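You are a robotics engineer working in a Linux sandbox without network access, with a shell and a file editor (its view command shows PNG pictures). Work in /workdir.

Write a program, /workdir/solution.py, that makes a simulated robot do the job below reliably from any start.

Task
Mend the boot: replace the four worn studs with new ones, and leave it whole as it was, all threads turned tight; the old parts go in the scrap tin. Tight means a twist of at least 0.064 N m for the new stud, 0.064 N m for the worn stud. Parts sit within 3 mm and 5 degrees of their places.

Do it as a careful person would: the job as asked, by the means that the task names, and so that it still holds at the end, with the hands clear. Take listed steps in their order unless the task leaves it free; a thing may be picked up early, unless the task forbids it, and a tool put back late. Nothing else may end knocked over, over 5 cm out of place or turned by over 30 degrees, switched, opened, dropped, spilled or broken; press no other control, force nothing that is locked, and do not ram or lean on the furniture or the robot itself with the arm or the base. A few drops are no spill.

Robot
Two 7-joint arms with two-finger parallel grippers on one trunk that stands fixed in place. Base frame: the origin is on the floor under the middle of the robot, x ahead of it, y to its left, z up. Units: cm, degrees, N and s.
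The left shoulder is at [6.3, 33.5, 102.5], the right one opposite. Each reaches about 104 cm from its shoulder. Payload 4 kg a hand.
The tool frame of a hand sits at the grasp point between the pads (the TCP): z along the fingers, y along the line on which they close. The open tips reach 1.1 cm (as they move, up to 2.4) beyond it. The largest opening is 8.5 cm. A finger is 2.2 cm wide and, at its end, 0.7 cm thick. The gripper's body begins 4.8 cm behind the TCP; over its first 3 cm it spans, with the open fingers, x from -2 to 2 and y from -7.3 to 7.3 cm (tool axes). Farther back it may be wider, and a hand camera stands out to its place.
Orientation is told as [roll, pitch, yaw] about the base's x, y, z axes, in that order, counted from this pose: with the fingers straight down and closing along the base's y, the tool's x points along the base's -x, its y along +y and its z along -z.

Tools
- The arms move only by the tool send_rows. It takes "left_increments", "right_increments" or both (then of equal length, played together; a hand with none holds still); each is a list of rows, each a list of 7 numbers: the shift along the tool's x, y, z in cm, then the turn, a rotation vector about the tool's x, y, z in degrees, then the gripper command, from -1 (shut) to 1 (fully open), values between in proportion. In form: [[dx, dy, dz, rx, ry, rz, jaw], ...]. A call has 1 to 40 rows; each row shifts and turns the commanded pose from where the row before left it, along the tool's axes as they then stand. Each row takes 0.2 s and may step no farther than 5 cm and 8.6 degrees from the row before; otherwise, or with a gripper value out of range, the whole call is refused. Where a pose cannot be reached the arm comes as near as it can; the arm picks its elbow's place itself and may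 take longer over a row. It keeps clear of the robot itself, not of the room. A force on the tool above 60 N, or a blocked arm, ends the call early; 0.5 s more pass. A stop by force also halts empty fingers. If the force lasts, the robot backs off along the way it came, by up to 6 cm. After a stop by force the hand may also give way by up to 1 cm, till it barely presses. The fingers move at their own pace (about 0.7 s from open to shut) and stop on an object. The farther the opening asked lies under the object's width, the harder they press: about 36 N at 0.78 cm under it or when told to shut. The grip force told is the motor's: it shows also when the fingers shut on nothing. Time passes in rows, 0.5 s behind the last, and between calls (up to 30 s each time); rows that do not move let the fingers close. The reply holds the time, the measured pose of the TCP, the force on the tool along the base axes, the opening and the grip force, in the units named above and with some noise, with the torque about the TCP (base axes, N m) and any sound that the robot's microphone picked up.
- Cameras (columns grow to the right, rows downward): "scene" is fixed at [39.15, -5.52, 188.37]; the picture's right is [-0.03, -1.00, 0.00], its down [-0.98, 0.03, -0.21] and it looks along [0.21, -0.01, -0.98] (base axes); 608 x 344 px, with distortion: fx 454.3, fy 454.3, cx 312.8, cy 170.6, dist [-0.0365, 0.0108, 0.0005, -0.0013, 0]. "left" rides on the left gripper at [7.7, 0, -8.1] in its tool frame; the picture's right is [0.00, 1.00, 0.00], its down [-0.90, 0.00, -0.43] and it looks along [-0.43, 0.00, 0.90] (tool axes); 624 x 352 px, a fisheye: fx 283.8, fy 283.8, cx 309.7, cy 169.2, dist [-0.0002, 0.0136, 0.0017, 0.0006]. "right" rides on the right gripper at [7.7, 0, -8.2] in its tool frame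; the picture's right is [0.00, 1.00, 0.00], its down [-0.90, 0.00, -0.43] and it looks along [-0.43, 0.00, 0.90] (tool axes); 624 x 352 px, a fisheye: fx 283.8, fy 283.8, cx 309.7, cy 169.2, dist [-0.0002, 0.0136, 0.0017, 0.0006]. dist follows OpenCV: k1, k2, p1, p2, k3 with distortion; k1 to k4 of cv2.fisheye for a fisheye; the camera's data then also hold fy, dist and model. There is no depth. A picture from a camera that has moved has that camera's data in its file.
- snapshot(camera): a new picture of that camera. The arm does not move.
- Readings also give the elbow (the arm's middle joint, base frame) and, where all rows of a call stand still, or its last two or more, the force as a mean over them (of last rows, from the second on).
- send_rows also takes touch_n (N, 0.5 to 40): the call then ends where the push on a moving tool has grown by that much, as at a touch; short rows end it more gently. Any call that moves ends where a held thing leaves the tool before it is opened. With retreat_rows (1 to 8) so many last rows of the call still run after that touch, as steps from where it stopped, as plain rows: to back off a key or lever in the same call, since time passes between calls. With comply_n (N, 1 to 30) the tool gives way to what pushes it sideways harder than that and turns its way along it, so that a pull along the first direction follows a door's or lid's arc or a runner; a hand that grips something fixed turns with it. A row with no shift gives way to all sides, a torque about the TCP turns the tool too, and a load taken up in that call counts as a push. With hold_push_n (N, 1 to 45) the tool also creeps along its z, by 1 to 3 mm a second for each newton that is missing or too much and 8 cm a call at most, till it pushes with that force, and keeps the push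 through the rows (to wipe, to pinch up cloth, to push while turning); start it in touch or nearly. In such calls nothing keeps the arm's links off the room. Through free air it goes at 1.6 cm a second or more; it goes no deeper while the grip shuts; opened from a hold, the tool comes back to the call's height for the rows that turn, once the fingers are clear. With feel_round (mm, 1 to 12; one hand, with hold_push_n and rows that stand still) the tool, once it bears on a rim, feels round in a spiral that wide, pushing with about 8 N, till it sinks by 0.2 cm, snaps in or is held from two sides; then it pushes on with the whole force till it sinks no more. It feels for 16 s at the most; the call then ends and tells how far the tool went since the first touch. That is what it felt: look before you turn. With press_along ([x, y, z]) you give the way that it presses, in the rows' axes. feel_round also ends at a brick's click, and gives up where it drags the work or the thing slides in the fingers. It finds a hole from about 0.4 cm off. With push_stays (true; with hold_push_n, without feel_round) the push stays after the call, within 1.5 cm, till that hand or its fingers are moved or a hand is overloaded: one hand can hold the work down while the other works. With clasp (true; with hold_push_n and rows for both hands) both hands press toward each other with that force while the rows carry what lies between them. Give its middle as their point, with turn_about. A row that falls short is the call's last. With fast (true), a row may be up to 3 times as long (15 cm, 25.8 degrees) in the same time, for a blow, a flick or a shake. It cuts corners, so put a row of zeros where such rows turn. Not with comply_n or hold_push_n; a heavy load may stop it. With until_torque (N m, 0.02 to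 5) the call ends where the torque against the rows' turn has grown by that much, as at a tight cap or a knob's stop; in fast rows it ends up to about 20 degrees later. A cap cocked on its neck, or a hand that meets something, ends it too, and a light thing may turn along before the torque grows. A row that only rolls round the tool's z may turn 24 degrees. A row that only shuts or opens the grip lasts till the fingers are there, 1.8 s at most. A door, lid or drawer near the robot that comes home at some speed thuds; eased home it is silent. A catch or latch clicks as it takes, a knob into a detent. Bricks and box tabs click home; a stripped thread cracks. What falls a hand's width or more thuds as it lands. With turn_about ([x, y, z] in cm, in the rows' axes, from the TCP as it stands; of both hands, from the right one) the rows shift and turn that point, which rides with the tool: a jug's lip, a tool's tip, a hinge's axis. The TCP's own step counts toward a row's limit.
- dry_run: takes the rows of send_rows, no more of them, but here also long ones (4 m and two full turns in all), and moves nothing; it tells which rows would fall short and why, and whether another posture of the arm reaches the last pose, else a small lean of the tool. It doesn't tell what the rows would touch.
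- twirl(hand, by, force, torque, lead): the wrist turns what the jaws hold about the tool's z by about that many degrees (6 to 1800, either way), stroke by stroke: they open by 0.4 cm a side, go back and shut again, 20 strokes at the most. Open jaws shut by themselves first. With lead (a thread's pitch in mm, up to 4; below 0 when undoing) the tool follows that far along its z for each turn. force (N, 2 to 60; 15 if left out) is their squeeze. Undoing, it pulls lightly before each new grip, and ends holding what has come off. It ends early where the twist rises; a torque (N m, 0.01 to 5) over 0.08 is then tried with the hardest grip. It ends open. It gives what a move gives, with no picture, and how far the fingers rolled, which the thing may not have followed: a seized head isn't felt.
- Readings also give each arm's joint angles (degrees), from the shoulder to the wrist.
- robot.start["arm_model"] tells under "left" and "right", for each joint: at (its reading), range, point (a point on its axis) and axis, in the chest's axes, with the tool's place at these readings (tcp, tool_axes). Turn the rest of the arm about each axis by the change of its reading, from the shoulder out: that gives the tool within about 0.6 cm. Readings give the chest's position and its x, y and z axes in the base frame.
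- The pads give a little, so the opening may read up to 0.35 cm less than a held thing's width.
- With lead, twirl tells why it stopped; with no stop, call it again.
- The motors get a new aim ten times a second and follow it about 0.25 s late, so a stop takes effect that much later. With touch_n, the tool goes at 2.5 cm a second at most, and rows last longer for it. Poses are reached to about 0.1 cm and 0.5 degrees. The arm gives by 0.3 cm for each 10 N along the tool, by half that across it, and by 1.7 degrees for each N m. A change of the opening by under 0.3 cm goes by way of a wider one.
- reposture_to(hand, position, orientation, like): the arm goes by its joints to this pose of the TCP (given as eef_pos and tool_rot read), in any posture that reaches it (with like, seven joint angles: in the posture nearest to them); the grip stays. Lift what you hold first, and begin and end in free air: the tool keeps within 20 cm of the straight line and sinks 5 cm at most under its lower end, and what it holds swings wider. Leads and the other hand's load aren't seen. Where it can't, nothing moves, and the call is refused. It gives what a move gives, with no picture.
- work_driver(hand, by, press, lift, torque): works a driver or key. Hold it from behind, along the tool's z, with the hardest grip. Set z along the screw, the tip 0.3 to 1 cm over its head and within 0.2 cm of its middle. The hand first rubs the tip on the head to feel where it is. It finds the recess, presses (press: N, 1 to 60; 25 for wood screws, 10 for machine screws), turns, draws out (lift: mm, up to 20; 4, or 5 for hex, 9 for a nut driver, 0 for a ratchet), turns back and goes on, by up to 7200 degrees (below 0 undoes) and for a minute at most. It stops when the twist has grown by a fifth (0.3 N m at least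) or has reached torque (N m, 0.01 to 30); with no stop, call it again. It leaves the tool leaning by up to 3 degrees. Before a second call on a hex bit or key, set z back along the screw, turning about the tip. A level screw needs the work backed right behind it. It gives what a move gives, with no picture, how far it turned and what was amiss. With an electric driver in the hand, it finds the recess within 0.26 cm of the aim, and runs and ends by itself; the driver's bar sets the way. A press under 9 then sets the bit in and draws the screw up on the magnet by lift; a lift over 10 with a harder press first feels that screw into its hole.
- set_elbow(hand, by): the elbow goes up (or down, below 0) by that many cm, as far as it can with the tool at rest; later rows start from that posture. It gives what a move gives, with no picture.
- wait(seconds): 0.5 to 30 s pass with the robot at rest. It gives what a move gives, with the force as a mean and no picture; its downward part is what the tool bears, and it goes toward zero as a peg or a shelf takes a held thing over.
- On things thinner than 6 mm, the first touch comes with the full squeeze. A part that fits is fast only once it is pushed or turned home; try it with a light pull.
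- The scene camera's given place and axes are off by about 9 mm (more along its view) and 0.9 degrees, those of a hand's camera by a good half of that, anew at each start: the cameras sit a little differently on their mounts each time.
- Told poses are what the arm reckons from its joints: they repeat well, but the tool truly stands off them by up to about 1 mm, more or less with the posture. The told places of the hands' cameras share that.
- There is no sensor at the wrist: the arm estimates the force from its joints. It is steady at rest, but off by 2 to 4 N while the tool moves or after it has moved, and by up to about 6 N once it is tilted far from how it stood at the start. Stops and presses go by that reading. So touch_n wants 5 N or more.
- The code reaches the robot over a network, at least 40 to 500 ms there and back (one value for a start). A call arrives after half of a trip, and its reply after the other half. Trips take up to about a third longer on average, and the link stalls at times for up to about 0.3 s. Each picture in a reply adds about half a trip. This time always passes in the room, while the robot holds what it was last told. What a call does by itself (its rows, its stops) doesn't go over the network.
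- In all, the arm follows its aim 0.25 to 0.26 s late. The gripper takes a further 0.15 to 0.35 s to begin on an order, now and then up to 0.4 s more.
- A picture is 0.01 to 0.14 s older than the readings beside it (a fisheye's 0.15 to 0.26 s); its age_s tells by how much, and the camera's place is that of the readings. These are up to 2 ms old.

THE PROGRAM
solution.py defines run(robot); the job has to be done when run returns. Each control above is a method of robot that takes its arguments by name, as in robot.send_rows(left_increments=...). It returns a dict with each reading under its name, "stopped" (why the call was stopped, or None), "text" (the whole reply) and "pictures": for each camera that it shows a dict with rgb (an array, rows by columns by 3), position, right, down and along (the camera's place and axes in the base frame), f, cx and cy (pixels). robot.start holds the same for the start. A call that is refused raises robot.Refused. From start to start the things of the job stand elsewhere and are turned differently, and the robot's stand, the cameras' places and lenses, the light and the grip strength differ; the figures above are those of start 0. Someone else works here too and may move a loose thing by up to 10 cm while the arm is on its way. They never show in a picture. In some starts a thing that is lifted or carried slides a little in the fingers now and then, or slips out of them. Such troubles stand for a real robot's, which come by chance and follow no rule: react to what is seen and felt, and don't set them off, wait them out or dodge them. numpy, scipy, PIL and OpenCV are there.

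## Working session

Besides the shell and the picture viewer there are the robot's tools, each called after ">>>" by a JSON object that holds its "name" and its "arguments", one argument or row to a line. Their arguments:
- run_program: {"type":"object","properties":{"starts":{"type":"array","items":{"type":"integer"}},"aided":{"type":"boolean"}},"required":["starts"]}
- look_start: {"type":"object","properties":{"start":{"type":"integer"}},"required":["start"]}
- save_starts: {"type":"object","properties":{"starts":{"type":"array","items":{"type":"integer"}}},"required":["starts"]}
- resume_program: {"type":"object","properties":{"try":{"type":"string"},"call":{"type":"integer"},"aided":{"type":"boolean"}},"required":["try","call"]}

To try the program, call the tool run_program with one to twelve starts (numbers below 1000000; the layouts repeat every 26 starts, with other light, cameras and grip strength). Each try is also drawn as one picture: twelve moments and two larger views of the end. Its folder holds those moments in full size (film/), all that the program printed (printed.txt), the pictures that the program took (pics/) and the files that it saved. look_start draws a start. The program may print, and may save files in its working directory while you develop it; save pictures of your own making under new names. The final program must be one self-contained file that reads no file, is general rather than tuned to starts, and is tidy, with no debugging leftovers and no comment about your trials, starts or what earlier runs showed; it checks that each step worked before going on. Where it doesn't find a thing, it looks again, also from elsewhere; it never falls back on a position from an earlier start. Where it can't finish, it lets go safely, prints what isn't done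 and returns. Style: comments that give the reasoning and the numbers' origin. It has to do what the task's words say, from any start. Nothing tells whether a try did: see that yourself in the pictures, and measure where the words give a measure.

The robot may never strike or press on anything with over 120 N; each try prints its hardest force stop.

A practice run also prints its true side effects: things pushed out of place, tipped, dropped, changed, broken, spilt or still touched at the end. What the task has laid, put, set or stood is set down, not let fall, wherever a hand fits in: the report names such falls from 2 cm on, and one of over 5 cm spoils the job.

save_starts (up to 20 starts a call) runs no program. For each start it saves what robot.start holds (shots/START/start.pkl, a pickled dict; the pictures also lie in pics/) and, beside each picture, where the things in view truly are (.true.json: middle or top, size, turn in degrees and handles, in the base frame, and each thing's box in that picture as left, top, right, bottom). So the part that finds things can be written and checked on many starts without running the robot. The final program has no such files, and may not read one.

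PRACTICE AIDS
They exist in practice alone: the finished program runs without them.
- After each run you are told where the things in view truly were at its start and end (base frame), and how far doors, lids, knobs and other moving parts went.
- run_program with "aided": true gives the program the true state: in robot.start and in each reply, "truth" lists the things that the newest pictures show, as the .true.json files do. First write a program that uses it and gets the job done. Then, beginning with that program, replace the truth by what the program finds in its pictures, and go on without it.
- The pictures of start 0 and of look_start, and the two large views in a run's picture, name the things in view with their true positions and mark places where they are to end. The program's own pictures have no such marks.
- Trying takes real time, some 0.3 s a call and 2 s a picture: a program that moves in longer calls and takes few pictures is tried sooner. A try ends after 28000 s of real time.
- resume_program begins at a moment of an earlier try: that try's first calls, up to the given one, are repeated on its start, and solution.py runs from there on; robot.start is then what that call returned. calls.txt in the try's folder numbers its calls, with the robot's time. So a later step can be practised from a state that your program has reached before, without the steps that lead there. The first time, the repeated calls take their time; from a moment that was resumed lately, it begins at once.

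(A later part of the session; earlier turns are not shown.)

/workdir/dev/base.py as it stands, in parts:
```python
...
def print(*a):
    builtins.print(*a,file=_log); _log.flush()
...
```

```bash
cd /workdir; cut -c1-200 runs/009_start16/log.txt; head -5 runs/009_start44/log.txt | cut -c1-200
```

```text
model [-8.13, -4.289, 0.0, 95.395, 0.0, 88.894, 110.0] [6.007, 32.989, 102.48] 72.211 33.35
#1 2.8 repos l   [33.98, 37.06, 112.89] [-0.1, 0.1, 78.3] F [0.0, -0.6, -0.6] Tz -0.36 w 8.53 0.0 [-12, -4, -3, 95, 0, 88, 110] 
model [-8.13, -4.301, 0.0, 95.41, -0.0, 88.89, 110.0] [5.993, -33.011, 102.48] 72.223 33.35
#2 9.5 repos r   [34.03, -37.02, 112.84] [0.0, -0.3, -77.9] F [-0.2, 1.3, -1.4] Tz 0.28 w 8.53 0.0 [-3, -4, 4, 95, 0, 88, 109] 
#3 13.1 send_ r 11  [62.04, -6.1, 102.42] [0.0, 0.2, -44.4] F [-0.6, 0.8, -1.2] Tz 0.23 w 8.53 0.1 [21, 47, -13, 38, 9, 94, 106] 
#4 14.8 send_ r 1  [61.94, -5.91, 102.27] [-0.1, 0.2, -44.3] F [-0.6, 1.0, -1.5] Tz 0.25 w 8.53 0.1 [21, 47, -13, 38, 9, 94, 105] 
#5 15.7 send_ r 1  [61.96, -5.93, 102.28] [0.0, 0.2, -44.3] F [-0.6, 1.1, -1.6] Tz 0.24 w 8.53 0.0 [21, 47, -13, 38, 9, 94, 105] 
#6 16.5 send_ r 1  [61.96, -5.93, 102.28] [0.0, 0.2, -44.3] F [-0.6, 1.1, -1.5] Tz 0.25 w 8.53 0.0 [21, 47, -13, 38, 9, 94, 105] 
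aim [61.9, -5.9, 102.1] -44.13
#7 17.8 send_ r 3  [61.96, -5.93, 102.28] [0.0, 0.2, -44.3] F [-0.8, 1.2, -1.6] Tz 0.24 w 8.53 0.0 [21, 47, -13, 38, 9, 94, 105] 
aim [61.9, -5.9, 102.1] model [26.0, 47.0, 0.0, 40.0, -0.0, 93.0, 110.0]
#9 19.6 send_ r 4  [57.04, -4.96, 98.29] [0.1, 0.3, -41.6] F [-0.7, 1.2, -0.7] Tz 0.04 w 8.53 0.0 [21, 41, -14, 58, 9, 80, 103] 
aim [56.992, -4.946, 98.1] model [29.0, 40.0, 0.0, 60.0, -0.0, 80.0, 110.0]
#11 22.6 send_ r 10  [60.11, -7.57, 98.11] [-0.3, 20.2, -94.4] F [-0.4, 1.1, -0.9] Tz 0.43 w 8.53 0.0 [9, 37, -11, 69, -12, 66, 71] 
aim [60.041, -7.591, 97.955] model [16.0, 37.0, 0.0, 70.0, -20.0, 67.0, 77.0]
#13 25.7 send_ r 11  [59.66, -10.34, 97.26] [-0.3, 0.2, -157.3] F [-1.0, 0.0, -1.6] Tz 0.26 w 8.53 0.0 [28, 40, 11, 61, -8, 78, 5] 
aim [59.61, -10.345, 97.1] model [23.0, 41.0, 0.0, 61.0, 0.0, 78.0, -0.0]
#15 27.9 send_ r 6  [58.33, -7.64, 97.09] [-0.2, 25.1, -154.3] F [-1.2, -0.5, -0.1] Tz 0.3 w 8.53 0.1 [32, 24, 9, 95, -8, 35, 7] 
aim [58.288, -7.652, 96.875] model [26.0, 25.0, 0.0, 95.0, 0.0, 35.0, -0.0]
#17 31.1 send_ r 11  [58.36, -7.67, 101.28] [-0.3, -0.3, 145.9] F [0.1, 0.6, -0.6] Tz 0.2 w 8.53 0.1 [36, 40, 24, 56, -15, 86, -50] 
aim [58.301, -7.645, 101.1] model [26.0, 40.0, 0.0, 56.0, -0.0, 85.0, -60.0]
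#19 33.7 send_ r 8  [57.98, -4.48, 97.21] [0.0, -0.1, 98.6] F [-0.6, 0.5, -1.0] Tz 0.35 w 8.53 0.1 [44, 44, 35, 58, -24, 83, -95] 
aim [57.892, -4.51, 97.1] model [29.0, 42.0, 0.0, 58.0, 0.0, 80.0, -110.0]
#21 35.8 send_ r 5  [59.31, -8.03, 98.11] [0.2, -20.2, 95.7] F [-1.0, 0.1, -0.9] Tz 0.32 w 8.53 0.0 [28, 39, 28, 68, -38, 78, -82] 
aim [59.285, -8.026, 97.955] model [15.0, 38.0, 0.0, 68.0, -21.0, 72.0, -93.0]
#23 39.9 send_ r 16  [58.35, -7.71, 99.25] [-0.3, 0.2, -154.4] F [-0.7, 0.8, -0.9] Tz 0.38 w 3.0 0.1 [31, 39, 12, 58, -8, 81, 4] 
#24 42.0 send_ r 7  [42.04, -7.89, 97.47] [-0.5, 0.1, 180.0] F [0.3, 1.6, -0.4] Tz 0.25 w 3.0 0.0 [46, 21, 16, 94, -6, 65, -28] 
#25 45.7 send_ l 15  [41.92, 24.32, 105.34] [-0.3, 80.0, 89.7] F [-2.1, 0.0, -1.2] Tz 0.25 w 8.53 0.0 [-27, 35, 5, 110, -59, 100, 152] 
#27 49.5 send_ r 14  [42.08, -7.93, 97.5] [0.0, 0.0, -90.5] F [-0.5, 0.7, -0.3] Tz 0.31 w 3.0 0.1 [33, 21, -2, 93, 0, 65, 54] 
#29 52.2 send_ r 9  [41.96, -32.99, 107.41] [0.2, 0.3, -90.0] F [0.0, 1.3, -0.8] Tz 0.38 w 3.0 0.1 [5, 6, 7, 94, -1, 79, 91] 
#30 56.1 send_ l 16  [33.78, 21.95, 106.96] [-0.4, 30.0, 179.9] F [-2.0, 1.7, -0.7] Tz -0.17 w 8.53 0.1 [-46, -37, -40, 123, -30, 57, 16] 
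#31 63.7 send_ l 9  [39.51, -0.98, 92.64] [-1.0, 70.1, 178.7] F [-4.0, 1.5, 0.4] Tz -0.32 w 8.53 0.0 [76, 42, -8, 126, 94, 74, -167] 
model [-8.13, -4.295, 0.0, 95.407, 0.0, 88.887, 110.0] [6.0, 33.02, 102.48] 72.22 33.35
#1 13.1 repos l   [34.01, 36.96, 112.88] [0.1, 0.2, 78.2] F [0.7, 1.5, 0.7] Tz -0.08 w 8.52 0.1 [-13, -4, -4, 95, 0, 89, 110] 
model [-8.13, -4.302, 0.0, 95.399, 0.0, 88.903, 110.0] [6.0, -32.98, 102.48] 72.217 33.35
#2 16.6 repos r   [33.94, -37.06, 112.94] [0.1, 0.3, -78.0] F [-0.4, -0.3, 0.0] Tz 0.13 w 8.52 0.1 [-8, -4, 0, 95, 0, 89, 110] 
#3 18.6 send_ l 5  [48.05, 39.68, 102.14] [0.0, 0.0, 78.8] F [1.8, 0.9, 1.7] Tz -0.05 w 8.52 0.1 [-8, 17, 1, 90, 0, 72, 110] 
```

```bash
cd /workdir; ls; ls dev runs
```

```text
dev
montage.py
pics
runs
shots
solution.py
start0
view
dev:
base.py
build.sh
cal0.py
dbg.py
e1.py
e2.py
e3.py
e4.py
e5.py
e6.py
mont.py
p0_head.py
p1_geo.py
p2_arm.py

runs:
002_start1
004_start0
005_start0
006_start0
007_start0
007_start12
007_start20
007_start9
008_start1
008_start12
008_start14
008_start16
008_start19
008_start2
008_start22
008_start3
008_start4
008_start6
008_start7
008_start8
009_start0
009_start16
009_start44
```

```bash
cd /workdir; cat dev/p0_head.py dev/p1_geo.py dev/p2_arm.py dev/dbg.py dev/build.sh
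```

```text
"""Replace the four worn studs of a rugby boot that lies sole up on its jack."""
import itertools

import cv2
import numpy as np
from scipy import ndimage
from scipy.optimize import least_squares, minimize
from scipy.spatial.transform import Rotation

UP = np.array([0.0, 0.0, 1.0])
FINGERS_DOWN = np.diag([-1.0, 1.0, -1.0])   # the tool's axes at roll = pitch = yaw = 0

# The hand, from the robot's description (cm).
OPENING = 8.5
TIP = 2.4           # nearly shut fingers end this far beyond the TCP
PAD = 1.1           # half a finger's width
SHUT = 0.0


class Trouble(Exception):
    """A step did not work."""


# ---------------------------------------------------------------- geometry

def unit(v):
    return v / (np.linalg.norm(v) + 1e-12)


def flat(v):
    return np.array([v[0], v[1], 0.0])


def turn(axis, degrees):
    return Rotation.from_rotvec(unit(np.asarray(axis, float)) * np.radians(degrees)).as_matrix()


def heading(degrees):
    return np.array([np.cos(np.radians(degrees)), np.sin(np.radians(degrees)), 0.0])


def bearing(v):
    return np.degrees(np.arctan2(v[1], v[0]))


def wrap(degrees):
    return (degrees + 180) % 360 - 180


def angle_between(a, b):
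    return np.degrees(np.arctan2(np.linalg.norm(np.cross(a, b)), a @ b))


def swing(a, b):
    """The least turn that takes direction a to direction b."""
    return turn(np.cross(a, b), angle_between(a, b))


def tool_axes(yaw, lean=0.0):
    """Fingers down, the camera on the side opposite to heading(yaw); the wrist leans toward that heading."""
    return turn(UP, yaw) @ turn([0, 1, 0], lean) @ FINGERS_DOWN


def yaw_of(axes):
    return bearing(-(swing(axes[:, 2], -UP) @ axes[:, 0]))


class View:
    """A picture with its lens and its place in the base frame."""

    def __init__(self, picture):
        self.rgb = picture["rgb"].astype(np.float32)
        self.focal = np.array([picture["f"], picture.get("fy", picture["f"])])
        self.middle = np.array([picture["cx"], picture["cy"]])
        self.dist = np.array(picture.get("dist", np.zeros(5)), float)
        self.fisheye = picture.get("model") == "fisheye"
        told = np.column_stack([picture["right"], picture["down"], picture["along"]])
        self.told_axes = Rotation.from_matrix(told).as_matrix()
        self.told_place = np.array(picture["position"], float)
        self.correct(np.zeros(6))

    def correct(self, mount):
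        """Apply the error of the camera's mount: a shift (cm) and a turn (rad) in the camera's own axes."""
        self.place = self.told_place + self.told_axes @ mount[:3]
        self.axes = self.told_axes @ Rotation.from_rotvec(mount[3:]).as_matrix()
        return self

    def pixels(self, points):
        q = (np.asarray(points, float) - self.place) @ self.axes
        k = self.dist
        if self.fisheye:
            r = np.hypot(q[..., 0], q[..., 1]) + 1e-9
            a = np.arctan2(r, q[..., 2])
            a2 = a * a
            xy = q[..., :2] * (a * (1 + a2 * (k[0] + a2 * (k[1] + a2 * (k[2] + a2 * k[3])))) / r)[..., None]
        else:
            depth = np.maximum(q[..., 2], 1e-3)
            x, y = q[..., 0] / depth, q[..., 1] / depth
            r2 = np.minimum(x * x + y * y, 1.5)
            g = 1 + r2 * (k[0] + r2 * (k[1] + r2 * k[4]))
            xy = np.stack([x * g + 2 * k[2] * x * y + k[3] * (r2 + 2 * x * x),
                           y * g + k[2] * (r2 + 2 * y * y) + 2 * k[3] * x * y], -1)
        return xy * self.focal + self.middle

    def rays(self, pixels):
        pixels = np.asarray(pixels, float)
        xy = ((pixels - self.middle) / self.focal).reshape(-1, 1, 2)
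        if self.fisheye:
            xy = cv2.fisheye.undistortPoints(xy, np.eye(3), self.dist[:4])
        else:
            xy = cv2.undistortPoints(xy, np.eye(3), self.dist)
        rays = np.column_stack([xy[:, 0], np.ones(len(xy))]) @ self.axes.T
        rays /= np.linalg.norm(rays, axis=1, keepdims=True)
        return rays.reshape(pixels.shape[:-1] + (3,))

    def on_level(self, pixels, z):
        rays = self.rays(pixels)
        return self.place + rays * ((z - self.place[2]) / np.minimum(rays[..., 2:], -1e-3))

    def scale(self, point):
        """Pixels for each cm at that point."""
        return self.focal[0] / np.linalg.norm(point - self.place)

    def inside(self, pixels, margin=0):
        rows, columns = self.rgb.shape[:2]
        u, v = pixels[..., 0], pixels[..., 1]
        within = (u >= margin) & (u < columns - margin) & (v >= margin) & (v < rows - margin)
        # The fisheye's image circle ends a little over 1.1 focal lengths from the middle.
        return within & (np.linalg.norm(pixels - self.middle, axis=-1) < 1.08 * self.focal[0] - margin)


# ---------------------------------------------------------------- one arm

class Arm:
    """Moves one hand. Places are those of the middle between the fingertips."""

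    def __init__(self, robot, hand):
        self.robot, self.hand = robot, hand
        self.side = 1 if hand == "right" else -1
        self.reading = robot.start
        self.mount = np.zeros(6)
        model = robot.start["arm_model"][hand]
        joints = np.array(model["point"])
        chest = np.array(robot.start["chest position"]), np.array(robot.start["chest axes"])
        self.shoulder = chest[0] + np.append(joints[0, :2], joints[1, 2]) @ chest[1]
        self.upper_arm = np.linalg.norm(joints[3] - joints[1])
        self.forearm = np.linalg.norm(joints[5] - joints[3])
        self.hand_length = np.linalg.norm(model["tcp"] - joints[5]) + TIP
        # 1.3 cm short of full stretch the elbow is still bent by some 20 degrees and the arm tracks well.
        self.reach = self.upper_arm + self.forearm - 1.3
        self.opening = OPENING
        self.take_aim()

    def read(self, name):
        return self.reading[f"{self.hand}_{name}"]

    @property
    def axes(self):
        return Rotation.from_euler("xyz", self.read("tool_rot"), degrees=True).as_matrix() @ FINGERS_DOWN

    @property
    def tip(self):
        return np.array(self.read("eef_pos")) + TIP * self.axes[:, 2]

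    @property
    def width(self):
        return self.read("gripper_width")

    def take_aim(self):
        """Rows add to the commanded pose, which is not told: at rest it is taken to be the measured one."""
        self.aim = self.tip, self.axes

    def call(self, control, **arguments):
        self.reading = getattr(self.robot, control)(**arguments)
        return self.reading["stopped"]

    # -- what the arm can reach

    def joints_for(self, tip, axes):
        """Joint angles for that pose with the elbow straight up, and how far the wrist is from the shoulder."""
        to_wrist = tip - self.hand_length * axes[:, 2] - self.shoulder
        far = np.linalg.norm(to_wrist)
        a, b, c = self.upper_arm, self.forearm, min(far, self.upper_arm + self.forearm - 0.01)
        lift = np.degrees(np.arccos(np.clip((a * a + c * c - b * b) / (2 * a * c), -1, 1)))
        bend = np.degrees(np.arccos(np.clip((c * c - a * a - b * b) / (2 * a * b), -1, 1)))
        slope = angle_between(UP, to_wrist) - lift
        hinge = heading(bearing(to_wrist) + 90)
        forearm = turn(hinge, slope + bend) @ UP
        wrist_hinge = unit(np.cross(forearm, axes[:, 2]))
        twist = np.degrees(np.arctan2(np.cross(hinge, wrist_hinge) @ forearm, hinge @ wrist_hinge))
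        roll = np.degrees(np.arctan2(np.cross(-wrist_hinge, axes[:, 1]) @ axes[:, 2], -wrist_hinge @ axes[:, 1]))
        return np.array([self.side * bearing(to_wrist), slope, 0.0, bend, -self.side * twist,
                         angle_between(forearm, axes[:, 2]), -self.side * roll]), far

    def reaches(self, tip, axes):
        q, far = self.joints_for(tip, axes)
        return far <= self.reach + 0.01 and q[3] < 138 and abs(q[4]) < 100 and 20 < q[5] < 113 and abs(q[6]) < 155

    def leaned_to_reach(self, tip, axes):
        """These axes, with the wrist leaned toward the shoulder as far as the arm needs to get there."""
        hinge = np.cross(tip - self.shoulder, UP)
        for _ in range(60):
            short = np.linalg.norm(tip - self.hand_length * axes[:, 2] - self.shoulder) - self.reach
            if short < 0.005:
                break
            axes = turn(hinge, min(2.0, np.degrees(short / self.hand_length))) @ axes
        return axes

    def facing(self, tip, roll=0.0):
        """The yaw that leaves the last joint at this reading; at 0 the camera is on the far side."""
        return bearing(tip - self.shoulder) + 180 + self.side * roll

    def unwound(self, tip, axes, near=0.0):
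        """The yaw of a pose, counted so that going from one to another never crosses the last joint's stop."""
        roll = near + wrap(self.side * (yaw_of(axes) - self.facing(tip)) - near)
        return self.facing(tip, roll)

    # -- moving

    def send(self, poses, opening=None, rest=0, **options):
        """One row for each pose, and `rest` rows that stand still. Returns why the arm stopped early, or None."""
        if opening is not None:
            self.opening = opening
        jaw = float(np.clip(2 * self.opening / OPENING - 1, -1, 1))
        poses = list(poses)
        poses += [poses[-1] if poses else self.aim] * rest
        for first in range(0, len(poses), 40):
            rows = []
            for tip, axes in poses[first:first + 40]:
                old_tip, old_axes = self.aim
                shift = old_axes.T @ (tip - TIP * axes[:, 2] - old_tip + TIP * old_axes[:, 2])
                spin = Rotation.from_matrix(old_axes.T @ axes).as_rotvec(degrees=True)
                rows.append([round(float(v), 5) for v in (*shift, *spin, jaw)])
                self.aim = tip, axes
            stopped = self.call("send_rows", **{f"{self.hand}_increments": rows}, **options)
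            if stopped:
                self.take_aim()
                return stopped
        return None

    def line(self, tip, axes, step=4.0, start=None):
        """Poses along a straight line, the yaw and the lean changing evenly, each of them within reach."""
        tip0, axes0 = start or self.aim
        yaw0 = self.unwound(tip0, axes0, 0.0 if start else self.read("joint angles")[6])
        yaw1 = self.unwound(tip, axes)
        # A row may turn 8.6 degrees and shift the TCP 5 cm.
        count = max(1, np.linalg.norm(tip - tip0) / step,
                    np.hypot(yaw1 - yaw0, angle_between(axes0[:, 2], axes[:, 2])) / 8.0)
        while True:
            poses = []
            for t in np.linspace(0, 1, int(np.ceil(count)) + 1)[1:]:
                along = unit((1 - t) * axes0[:, 2] + t * axes[:, 2])
                at = (1 - t) * tip0 + t * tip
                poses.append((at, self.leaned_to_reach(at, swing(-UP, along) @ tool_axes(yaw0 + t * (yaw1 - yaw0)))))
            chain = [axes0] + [a for _, a in poses]
            if all(Rotation.from_matrix(a.T @ b).magnitude() < np.radians(8.5) for a, b in zip(chain, chain[1:])):
                return poses
            if count > 400:
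                raise Trouble(f"the {self.hand} arm finds no smooth way")
            count = count * 1.15 + 0.5

    def go(self, tip, axes=None, opening=None, step=4.0, rest=0):
        poses = self.line(tip, self.aim[1] if axes is None else axes, step)
        stopped = self.send(poses, opening, rest)
        if stopped or np.linalg.norm(self.tip - tip) > 0.8:
            self.take_aim()
            raise Trouble(f"the {self.hand} hand did not get there ({stopped or 'out of reach'})")

    def grip(self, opening):
        return self.send([], opening, rest=1)

    def reposture(self, tip, axes):
        """Go there by the joints and end with the elbow up."""
        angles = Rotation.from_matrix(axes @ FINGERS_DOWN).as_euler("xyz", degrees=True)
        stopped = self.call("reposture_to", hand=self.hand, position=(tip - TIP * axes[:, 2]).tolist(),
                            orientation=angles.tolist(), like=self.joints_for(tip, axes)[0].tolist())
        self.take_aim()
        return stopped

    def look(self):
        view = View(self.robot.snapshot(camera=self.hand)["pictures"][self.hand]).correct(self.mount)
        view.tip, view.tool, view.width = self.tip, self.axes, self.width
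        return view


# ---- development only
import pickle, builtins, time
_log = open('log.txt', 'w')
def log(*a):
    builtins.print(*[np.round(x, 3).tolist() if isinstance(x, np.ndarray) else (round(float(x), 3) if isinstance(x, (float, np.floating)) else x) for x in a], file=_log); _log.flush()
class Spy:
    def __init__(s, r):
        s.r = r; s.start = r.start; s.Refused = r.Refused; s.n = 0; s.last = r.start; s.truth = r.start.get('truth', [])
        pickle.dump(dict(r.start), open('start.pkl', 'wb'))
    def __getattr__(s, name):
        def f(**k):
            r = getattr(s.r, name)(**k); s.n += 1
            s.truth = r.get('truth', s.truth)
            if name == 'snapshot':
                d = dict(r); d['reading'] = {a: b for a, b in s.last.items() if a not in ('pictures', 'text', 'truth', 'arm_model')}
                pickle.dump(d, open('v%04d.pkl' % s.n, 'wb'))
            elif 'clock' in r:
                s.last = r
                h = k.get('hand') or ('left' if 'left_increments' in k else 'right')
                rows = k.get(h + '_increments')
                ex = [l[:90] for l in r['text'].split('\n') if not l.startswith(('left_', 'right_', 'chest', 'clock', 'right j', 'left j'))]
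                builtins.print(f"#{s.n} {r['clock']} {name[:5]} {h[0]} {len(rows) if rows else ''}", {a: b for a, b in k.items() if a not in ('hand', 'like', 'position', 'orientation') and 'incr' not in a} or '', r[h + '_eef_pos'], r[h + '_tool_rot'], 'F', r[h + '_contact_force'], 'Tz', r[h + '_ft_torque'][2], 'w', r[h + '_gripper_width'], r[h + '_gripper_force'], [int(q) for q in r[h + '_joint angles']], ex or '', file=_log); _log.flush()
            return r
        return f
    def near(s, p, name='stud', r=3):
        return [(t['name'][:4], t['centre'], t['yaw'], t['tilt']) for t in s.truth if name in t['name'][-4:] and np.linalg.norm(np.array(t['centre']) - p) < r]
    def boot(s):
        return [(t['centre'], t['yaw'], t['tilt']) for t in s.truth if t['name'] == 'rugby boot']
#!/bin/bash
cd /workdir; cat dev/p[0-9]_*.py > solution.py
if [ -n "$1" ]; then cat dev/dbg.py "$@" >> solution.py; fi
python3 -c "import ast;ast.parse(open('/workdir/solution.py').read())"
```

```bash
cd /workdir; cat dev/e6.py; cat dev/cal0.py; cat dev/mont.py; nproc; free -g
```

```text
def run(robot):
    robot=Spy(robot)
    arms={h:Arm(robot,h) for h in ('left','right')}
    T=robot.start['truth']
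    worn=np.array([t['centre'] for t in T if t['name']=='worn stud']); c=worn.mean(0); c[2]=90.7
    for a in arms.values():
        p=a.shoulder+[28,-a.side*4,8]; R=tool_axes(a.facing(p,110))
        log('model',a.joints_for(p,R)[0],a.shoulder,a.reach,a.hand_length)
        a.reposture(p,R)
    a=arms['right' if c[1]<20 else 'left']; o=arms['left' if c[1]<20 else 'right']
    a.go(c+[0,0,9],tool_axes(a.facing(c,110)))
    for i in range(3): a.send([],rest=1)
    log('aim',a.aim[0]-TIP*a.aim[1][:,2],yaw_of(a.aim[1]))
    out=unit(flat(c-a.shoulder)); acr=np.cross(UP,out)
    for roll,lean,d,z in [(110,0,(0,0),9),(110,0,(-4,3),5),(60,20,(-2,0),5),(0,0,(-4,-3),4),(0,25,(-3,0),4),(-60,0,(-4,0),8),(-110,0,(-3,3),4),(-110,-20,(-3,0),5)]:
        p=c+d[0]*out+d[1]*acr+z*UP
        a.go(p,tool_axes(a.facing(p,roll),lean),rest=2); log('aim',a.aim[0]-TIP*a.aim[1][:,2],'model',a.joints_for(*a.aim)[0].round()); a.look()
    p=c-4*out+6*UP
    a.go(p,tool_axes(a.facing(p,0)),opening=3.0,rest=2)
    if c[1]<20:
        p=np.array([42.,-8,95]); a.go(p,tool_axes(180),rest=2)
        o.go(np.array([42.,22,105]),turn([1,0,0],-80)@tool_axes(90),rest=2); o.look()
        a.go(p,tool_axes(-90),rest=2); o.look()
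        a.go(p+[0,-25,10],tool_axes(-90),rest=2)
        q=np.array([c[0]-20,c[1]+5,92.]); o.go(np.array([35.,22,105]),tool_axes(180,30)); o.go(q,tool_axes(180,70),rest=2); o.look()
import pickle,cv2,numpy as np,sys,glob
from scipy.spatial.transform import Rotation as Rot
from scipy.optimize import least_squares
R0=np.diag([-1.,1,-1])
def rpy2R(rpy): return Rot.from_euler('xyz',rpy,degrees=True).as_matrix()@R0
def proj(p,P,C,t):
    q=(P-t)@C; r=np.hypot(q[:,0],q[:,1])+1e-9; th=np.arctan2(r,q[:,2]); k=p['dist']
    d=th*(1+k[0]*th**2+k[1]*th**4+k[2]*th**6+k[3]*th**8)/r
    return np.c_[p['f']*d*q[:,0]+p['cx'],p['fy']*d*q[:,1]+p['cy']]
A=np.linspace(0,2*np.pi,24,endpoint=False); CIR=np.c_[np.cos(A),np.sin(A),0*A]
def sil(p,c,C,t,sh):
    P=np.vstack([CIR*sh[0]+[0,0,0],CIR*sh[0]+[0,0,sh[3]],CIR*sh[1]+[0,0,sh[2]]])+c
    uv=proj(p,P,C,t); h=uv[cv2.convexHull(uv.astype(np.float32),returnPoints=False)[:,0]]
    x,y=h.T; x1,y1=np.roll(h,-1,0).T; w=x*y1-x1*y; a=w.sum()/2
    return np.array([((x+x1)*w).sum()/6/a,((y+y1)*w).sum()/6/a,np.sqrt(abs(a)/np.pi)])
for s in [1,2,3,4,6,7,8,12,14,16,19,22]:
    V=[];cam=[]
    for k in range(6):
        d=pickle.load(open(f'runs/008_start{s}/k{k}.pkl','rb')); (h,p),=d['pictures'].items(); rd=d['reading']
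        R=rpy2R(rd[h+'_tool_rot']); t=np.array(rd[h+'_eef_pos']); C=np.c_[p['right'],p['down'],p['along']]
        cam.append(R.T@(p['position']-t))
        if k==0: W=np.array([x['centre'] for x in d['truth'] if x['name']=='worn stud']); W[:,2]=90.7
        f=p['rgb'].astype(np.float32); g=(f[...,0]-f[...,2])/(f.sum(2)+20)
        n,lab,st,ce=cv2.connectedComponentsWithStats((g>0.0).astype(np.uint8))
        for i,w in enumerate(W):
            e=sil(p,w,C,p['position'],[.9,.75,1.1,.8])
            j=np.argmin(np.linalg.norm(ce-e[:2],axis=1)+1e3*(st[:,4]<80))
            if np.linalg.norm(ce[j]-e[:2])>22 or not .8<np.sqrt(st[j,4]/np.pi)/e[2]<1.2: continue
            m=(lab==j).astype(np.uint8); ring=(cv2.dilate(m,np.ones((11,11)))-cv2.dilate(m,np.ones((7,7))))>0
            if (g[ring]<-0.08).mean()<.97: continue
            sg=f[...,0]-f[...,2]
            a=np.median(g[cv2.erode(m,np.ones((5,5)))>0]); b=np.median(g[ring])
            wt=np.clip(((g-b)/(a-b)-.4)/.2+0,0,1)*cv2.dilate(m,np.ones((7,7))); M=cv2.moments(wt.astype(np.float32))
            V.append((p,C,i,np.array([M['m10']/M['m00'],M['m01']/M['m00'],np.sqrt(M['m00']/np.pi)]),k,R,t))
    cam=np.array(cam)
    def res(x,own):
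        o=[]
        for p,C,i,m,k,R,t in V:
            pos=p['position']
            if own:
                pos=t+R@[7.7,0,-8.15]; C=R@np.array([[0,1,0],[-.9026,0,-.4305],[-.4305,0,.9026]]).T
            o.append((sil(p,W[i]+[*x[6+2*i:8+2*i],0],C@Rot.from_rotvec(x[3:6]).as_matrix(),pos+R@x[:3],[.9,.75,1.1,.8])-m)*[1,1,.01])
        return np.concatenate(o)
    for own in (0,1):
        r=least_squares(res,np.zeros(14),args=(own,),diff_step=None,x_scale=[1]*3+[.05]*3+[1]*8)
        e=r.fun.reshape(-1,3)
        print(s,own,len(V),'rms',e[:,:2].std().round(2),'size',(e[:,2].mean()*100).round(2),'cam',r.x[:3].round(2),np.degrees(r.x[3:6]).round(2),'studs',r.x[6:].reshape(4,2).mean(0).round(2), 'cam-in-tool sd',cam.std(0).round(3) if not own else '')
import sys,cv2,numpy as np,pickle
# usage: mont.py out cols scale crop(x0,y0,x1,y1|-) files...
out,cols,sc,crop=sys.argv[1],int(sys.argv[2]),float(sys.argv[3]),sys.argv[4]
ims=[]
for f in sys.argv[5:]:
    if f.endswith('.pkl'):
        r=pickle.load(open(f,'rb')); im=list(r['pictures'].values())[0]['rgb'][:,:,::-1].copy()
    else: im=cv2.imread(f)
    if crop!='-':
        x0,y0,x1,y1=map(int,crop.split(',')); im=im[y0:y1,x0:x1]
    im=cv2.resize(im,None,fx=sc,fy=sc,interpolation=cv2.INTER_CUBIC if sc>=1 else cv2.INTER_AREA)
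    if ims: im=cv2.resize(im,ims[0].shape[1::-1])
    cv2.putText(im,f.split('/')[-1].rsplit('.',1)[0],(4,14),0,0.45,(0,255,255),1)
    ims.append(im)
while len(ims)%cols: ims.append(np.zeros_like(ims[0]))
cv2.imwrite(out,np.vstack([np.hstack(ims[i:i+cols]) for i in range(0,len(ims),cols)]))
2
               total        used        free      shared  buff/cache   available
Mem:               3           0           3           0           0           3
Swap:              0           0           0
```

```bash
cd /workdir; cat runs/009_start0/log.txt | cut -c1-220; python3 dev/mont.py view/a.png 3 0.8 - runs/009_start0/v00{08,10,12,14,16,18,20,22,26,28,32}.pkl; python3 - <<'E'
import pickle
d=pickle.load(open('/workdir/runs/009_start0/start.pkl','rb'))
for t in d['truth']: print(t)
E
```

```text
model [-8.13, -4.291, 0.0, 95.402, 0.0, 88.889, 110.0] [6.017, 33.009, 102.47] 72.216 33.35
#1 2.7 repos l   [33.97, 37.04, 112.89] [0.1, 0.1, 78.2] F [1.1, -1.7, 1.5] Tz 0.39 w 8.52 0.1 [-6, -4, 2, 95, 0, 89, 110] 
model [-8.13, -4.291, 0.0, 95.406, 0.0, 88.886, 110.0] [6.003, -32.991, 102.47] 72.218 33.35
#2 5.8 repos r   [34.0, -36.99, 112.87] [0.2, 0.0, -78.2] F [-1.9, 0.0, -0.1] Tz 0.04 w 8.52 0.1 [-9, -4, -1, 95, 0, 88, 110] 
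#3 9.3 send_ r 12  [61.86, -0.85, 101.96] [-0.2, 0.1, -40.0] F [0.4, 1.3, 0.6] Tz 0.03 w 8.52 0.0 [26, 53, -14, 27, 11, 99, 106] 
#4 10.2 send_ r 1  [61.83, -0.86, 101.94] [-0.2, 0.1, -40.0] F [0.0, 1.3, 0.6] Tz 0.01 w 8.52 0.0 [26, 53, -14, 27, 11, 99, 106] 
#5 11.2 send_ r 1  [61.83, -0.86, 101.94] [-0.2, 0.1, -40.0] F [-0.1, 1.1, 1.1] Tz 0.0 w 8.52 0.1 [26, 53, -14, 27, 11, 99, 106] 
#6 12.2 send_ r 1  [61.83, -0.86, 101.94] [-0.2, 0.1, -40.0] F [-0.4, 1.4, 1.0] Tz -0.01 w 8.52 0.1 [26, 53, -14, 27, 11, 99, 106] 
aim [61.9, -0.9, 102.1] -40.139
#7 13.6 send_ r 3  [61.83, -0.86, 101.94] [-0.2, 0.1, -40.0] F [-0.3, 1.4, 1.3] Tz -0.01 w 8.52 0.0 [26, 53, -14, 27, 11, 99, 106] 
aim [61.9, -0.9, 102.1] model [30.0, 53.0, 0.0, 28.0, -0.0, 99.0, 110.0]
#9 15.6 send_ r 4  [56.83, -0.33, 98.03] [-0.3, 0.1, -37.5] F [0.0, 1.3, 0.5] Tz -0.19 w 8.52 0.1 [26, 45, -15, 51, 11, 84, 103] 
aim [56.937, -0.29, 98.1] model [33.0, 44.0, 0.0, 52.0, -0.0, 83.0, 110.0]
#11 18.8 send_ r 10  [60.1, -2.71, 97.85] [-0.2, 20.0, -90.2] F [-1.3, -1.2, 0.7] Tz -0.23 w 8.52 0.0 [13, 41, -13, 63, -10, 68, 69] 
aim [60.164, -2.717, 97.955] model [20.0, 40.0, 0.0, 64.0, -20.0, 70.0, 76.0]
#13 22.1 send_ r 11  [59.81, -5.45, 96.97] [0.0, 0.0, -152.7] F [0.0, 0.2, -1.1] Tz -0.07 w 8.52 0.0 [30, 44, 8, 54, -5, 81, 3] 
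aim [59.925, -5.493, 97.1] model [27.0, 44.0, 0.0, 54.0, 0.0, 82.0, -0.0]
#15 24.6 send_ r 6  [58.29, -2.86, 96.77] [-0.1, 24.9, -150.0] F [-1.8, -0.1, -0.9] Tz -0.13 w 8.52 0.1 [35, 27, 8, 90, -7, 37, 6] 
aim [58.419, -2.899, 96.875] model [30.0, 28.0, 0.0, 90.0, 0.0, 37.0, -0.0]
#17 27.9 send_ r 11  [58.32, -2.9, 100.95] [0.3, 0.0, 150.1] F [-1.0, -0.1, -0.5] Tz -0.13 w 8.52 0.1 [38, 44, 22, 48, -15, 89, -51] 
aim [58.431, -2.892, 101.1] model [30.0, 44.0, 0.0, 48.0, -0.0, 88.0, -60.0]
#19 30.7 send_ r 8  [57.63, 0.23, 96.94] [0.2, -0.1, 102.7] F [-2.1, -1.2, -1.0] Tz -0.05 w 8.52 0.1 [44, 47, 31, 51, -22, 85, -98] 
aim [57.805, 0.208, 97.1] model [33.0, 46.0, 0.0, 51.0, -0.0, 83.0, -110.0]
#21 32.9 send_ r 5  [59.26, -3.2, 97.8] [0.1, -19.8, 99.7] F [-1.6, 1.0, -0.4] Tz -0.1 w 8.52 0.1 [31, 42, 25, 62, -37, 79, -84] 
aim [59.439, -3.202, 97.955] model [19.0, 41.0, 0.0, 61.0, -20.0, 75.0, -94.0]
#23 37.3 send_ r 16  [58.28, -2.89, 98.94] [0.0, -0.1, -150.2] F [0.7, -0.4, -0.5] Tz 0.02 w 2.96 0.2 [34, 43, 10, 52, -7, 84, 3] 
#24 39.5 send_ r 7  [41.87, -8.04, 97.25] [0.2, -0.3, -179.8] F [-0.6, 1.6, -1.0] Tz 0.01 w 2.96 0.1 [46, 21, 16, 94, -6, 65, -28] 
#25 43.3 send_ l 15  [42.04, 24.35, 105.38] [-1.0, 79.9, 89.0] F [-0.5, -0.2, 2.0] Tz 0.13 w 8.52 0.1 [-26, 35, 7, 110, -59, 101, 153] 
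#27 47.3 send_ r 14  [41.91, -8.01, 97.3] [-0.1, 0.0, -90.0] F [-0.9, 0.5, -1.5] Tz -0.13 w 2.96 0.0 [32, 21, -2, 93, 1, 64, 54] 
#29 50.2 send_ r 9  [41.98, -33.0, 107.29] [-0.1, 0.0, -90.1] F [-0.4, 0.7, 1.3] Tz 0.02 w 2.96 0.0 [5, 6, 6, 94, 0, 79, 91] 
#30 54.2 send_ l 16  [33.85, 22.01, 107.02] [-0.1, 30.1, -180.0] F [1.4, -1.6, 1.1] Tz 0.37 w 8.52 0.2 [-46, -37, -39, 123, -30, 57, 16] 
#31 61.9 send_ l 8  [39.7, 4.09, 92.77] [-0.2, 70.3, 179.7] F [3.3, -1.4, 1.0] Tz 0.47 w 8.52 0.1 [67, 42, -18, 135, 98, 82, -174] 
{'name': 'new stud', 'centre': [56.2, -29.8, 76.3], 'size': [1.8, 1.8, 2.6], 'yaw': 22.0, 'tilt': 0, 'foot_top_z': [75.0, 77.6]}
{'name': 'new stud', 'centre': [72.4, -4.1, 76.3], 'size': [1.8, 1.8, 2.6], 'yaw': 47.0, 'tilt': 0, 'foot_top_z': [75.0, 77.6]}
{'name': 'new stud', 'centre': [68.7, -19.5, 76.3], 'size': [1.8, 1.8, 2.6], 'yaw': -29.0, 'tilt': 0, 'foot_top_z': [75.0, 77.6]}
{'name': 'new stud', 'centre': [49.2, -19.3, 76.3], 'size': [1.8, 1.8, 2.6], 'yaw': -147.0, 'tilt': 0, 'foot_top_z': [75.0, 77.6]}
{'name': 'new stud', 'centre': [60.0, 15.0, 91.4], 'size': [1.8, 1.8, 2.6], 'yaw': -90.0, 'tilt': 0, 'foot_top_z': [90.0, 92.7]}
{'name': 'new stud', 'centre': [64.0, 15.0, 91.4], 'size': [1.8, 1.8, 2.6], 'yaw': -90.0, 'tilt': 0, 'foot_top_z': [90.0, 92.7]}
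{'name': 'worn stud', 'centre': [59.2, 1.9, 91.0], 'size': [1.8, 1.8, 1.7], 'yaw': -90.0, 'tilt': 0, 'foot_top_z': [90.1, 91.8]}
{'name': 'worn stud', 'centre': [64.8, 1.9, 91.0], 'size': [1.8, 1.8, 1.7], 'yaw': -90.0, 'tilt': 0, 'foot_top_z': [90.1, 91.8]}
{'name': 'worn stud', 'centre': [59.3, -3.7, 91.0], 'size': [1.8, 1.8, 1.7], 'yaw': -90.0, 'tilt': 0, 'foot_top_z': [90.2, 91.8]}
{'name': 'worn stud', 'centre': [64.3, -3.7, 91.0], 'size': [1.8, 1.8, 1.7], 'yaw': -90.0, 'tilt': 0, 'foot_top_z': [90.2, 91.8]}
{'name': 'scrap tin', 'top': [60.7, 28.2, 75.4], 'size': [11.4, 11.4], 'yaw': -96.0}
{'name': 'rugby boot', 'centre': [61.9, 4.2, 85.9], 'size': [31.2, 10.0, 9.4], 'yaw': -90.0, 'tilt': 0, 'foot_top_z': [81.1, 90.7]}
{'name': 'stud block', 'centre': [60.5, -20.0, 75.9], 'size': [10.4, 10.4, 1.8], 'yaw': -90.0, 'tilt': 0, 'foot_top_z': [75.0, 76.8]}
```

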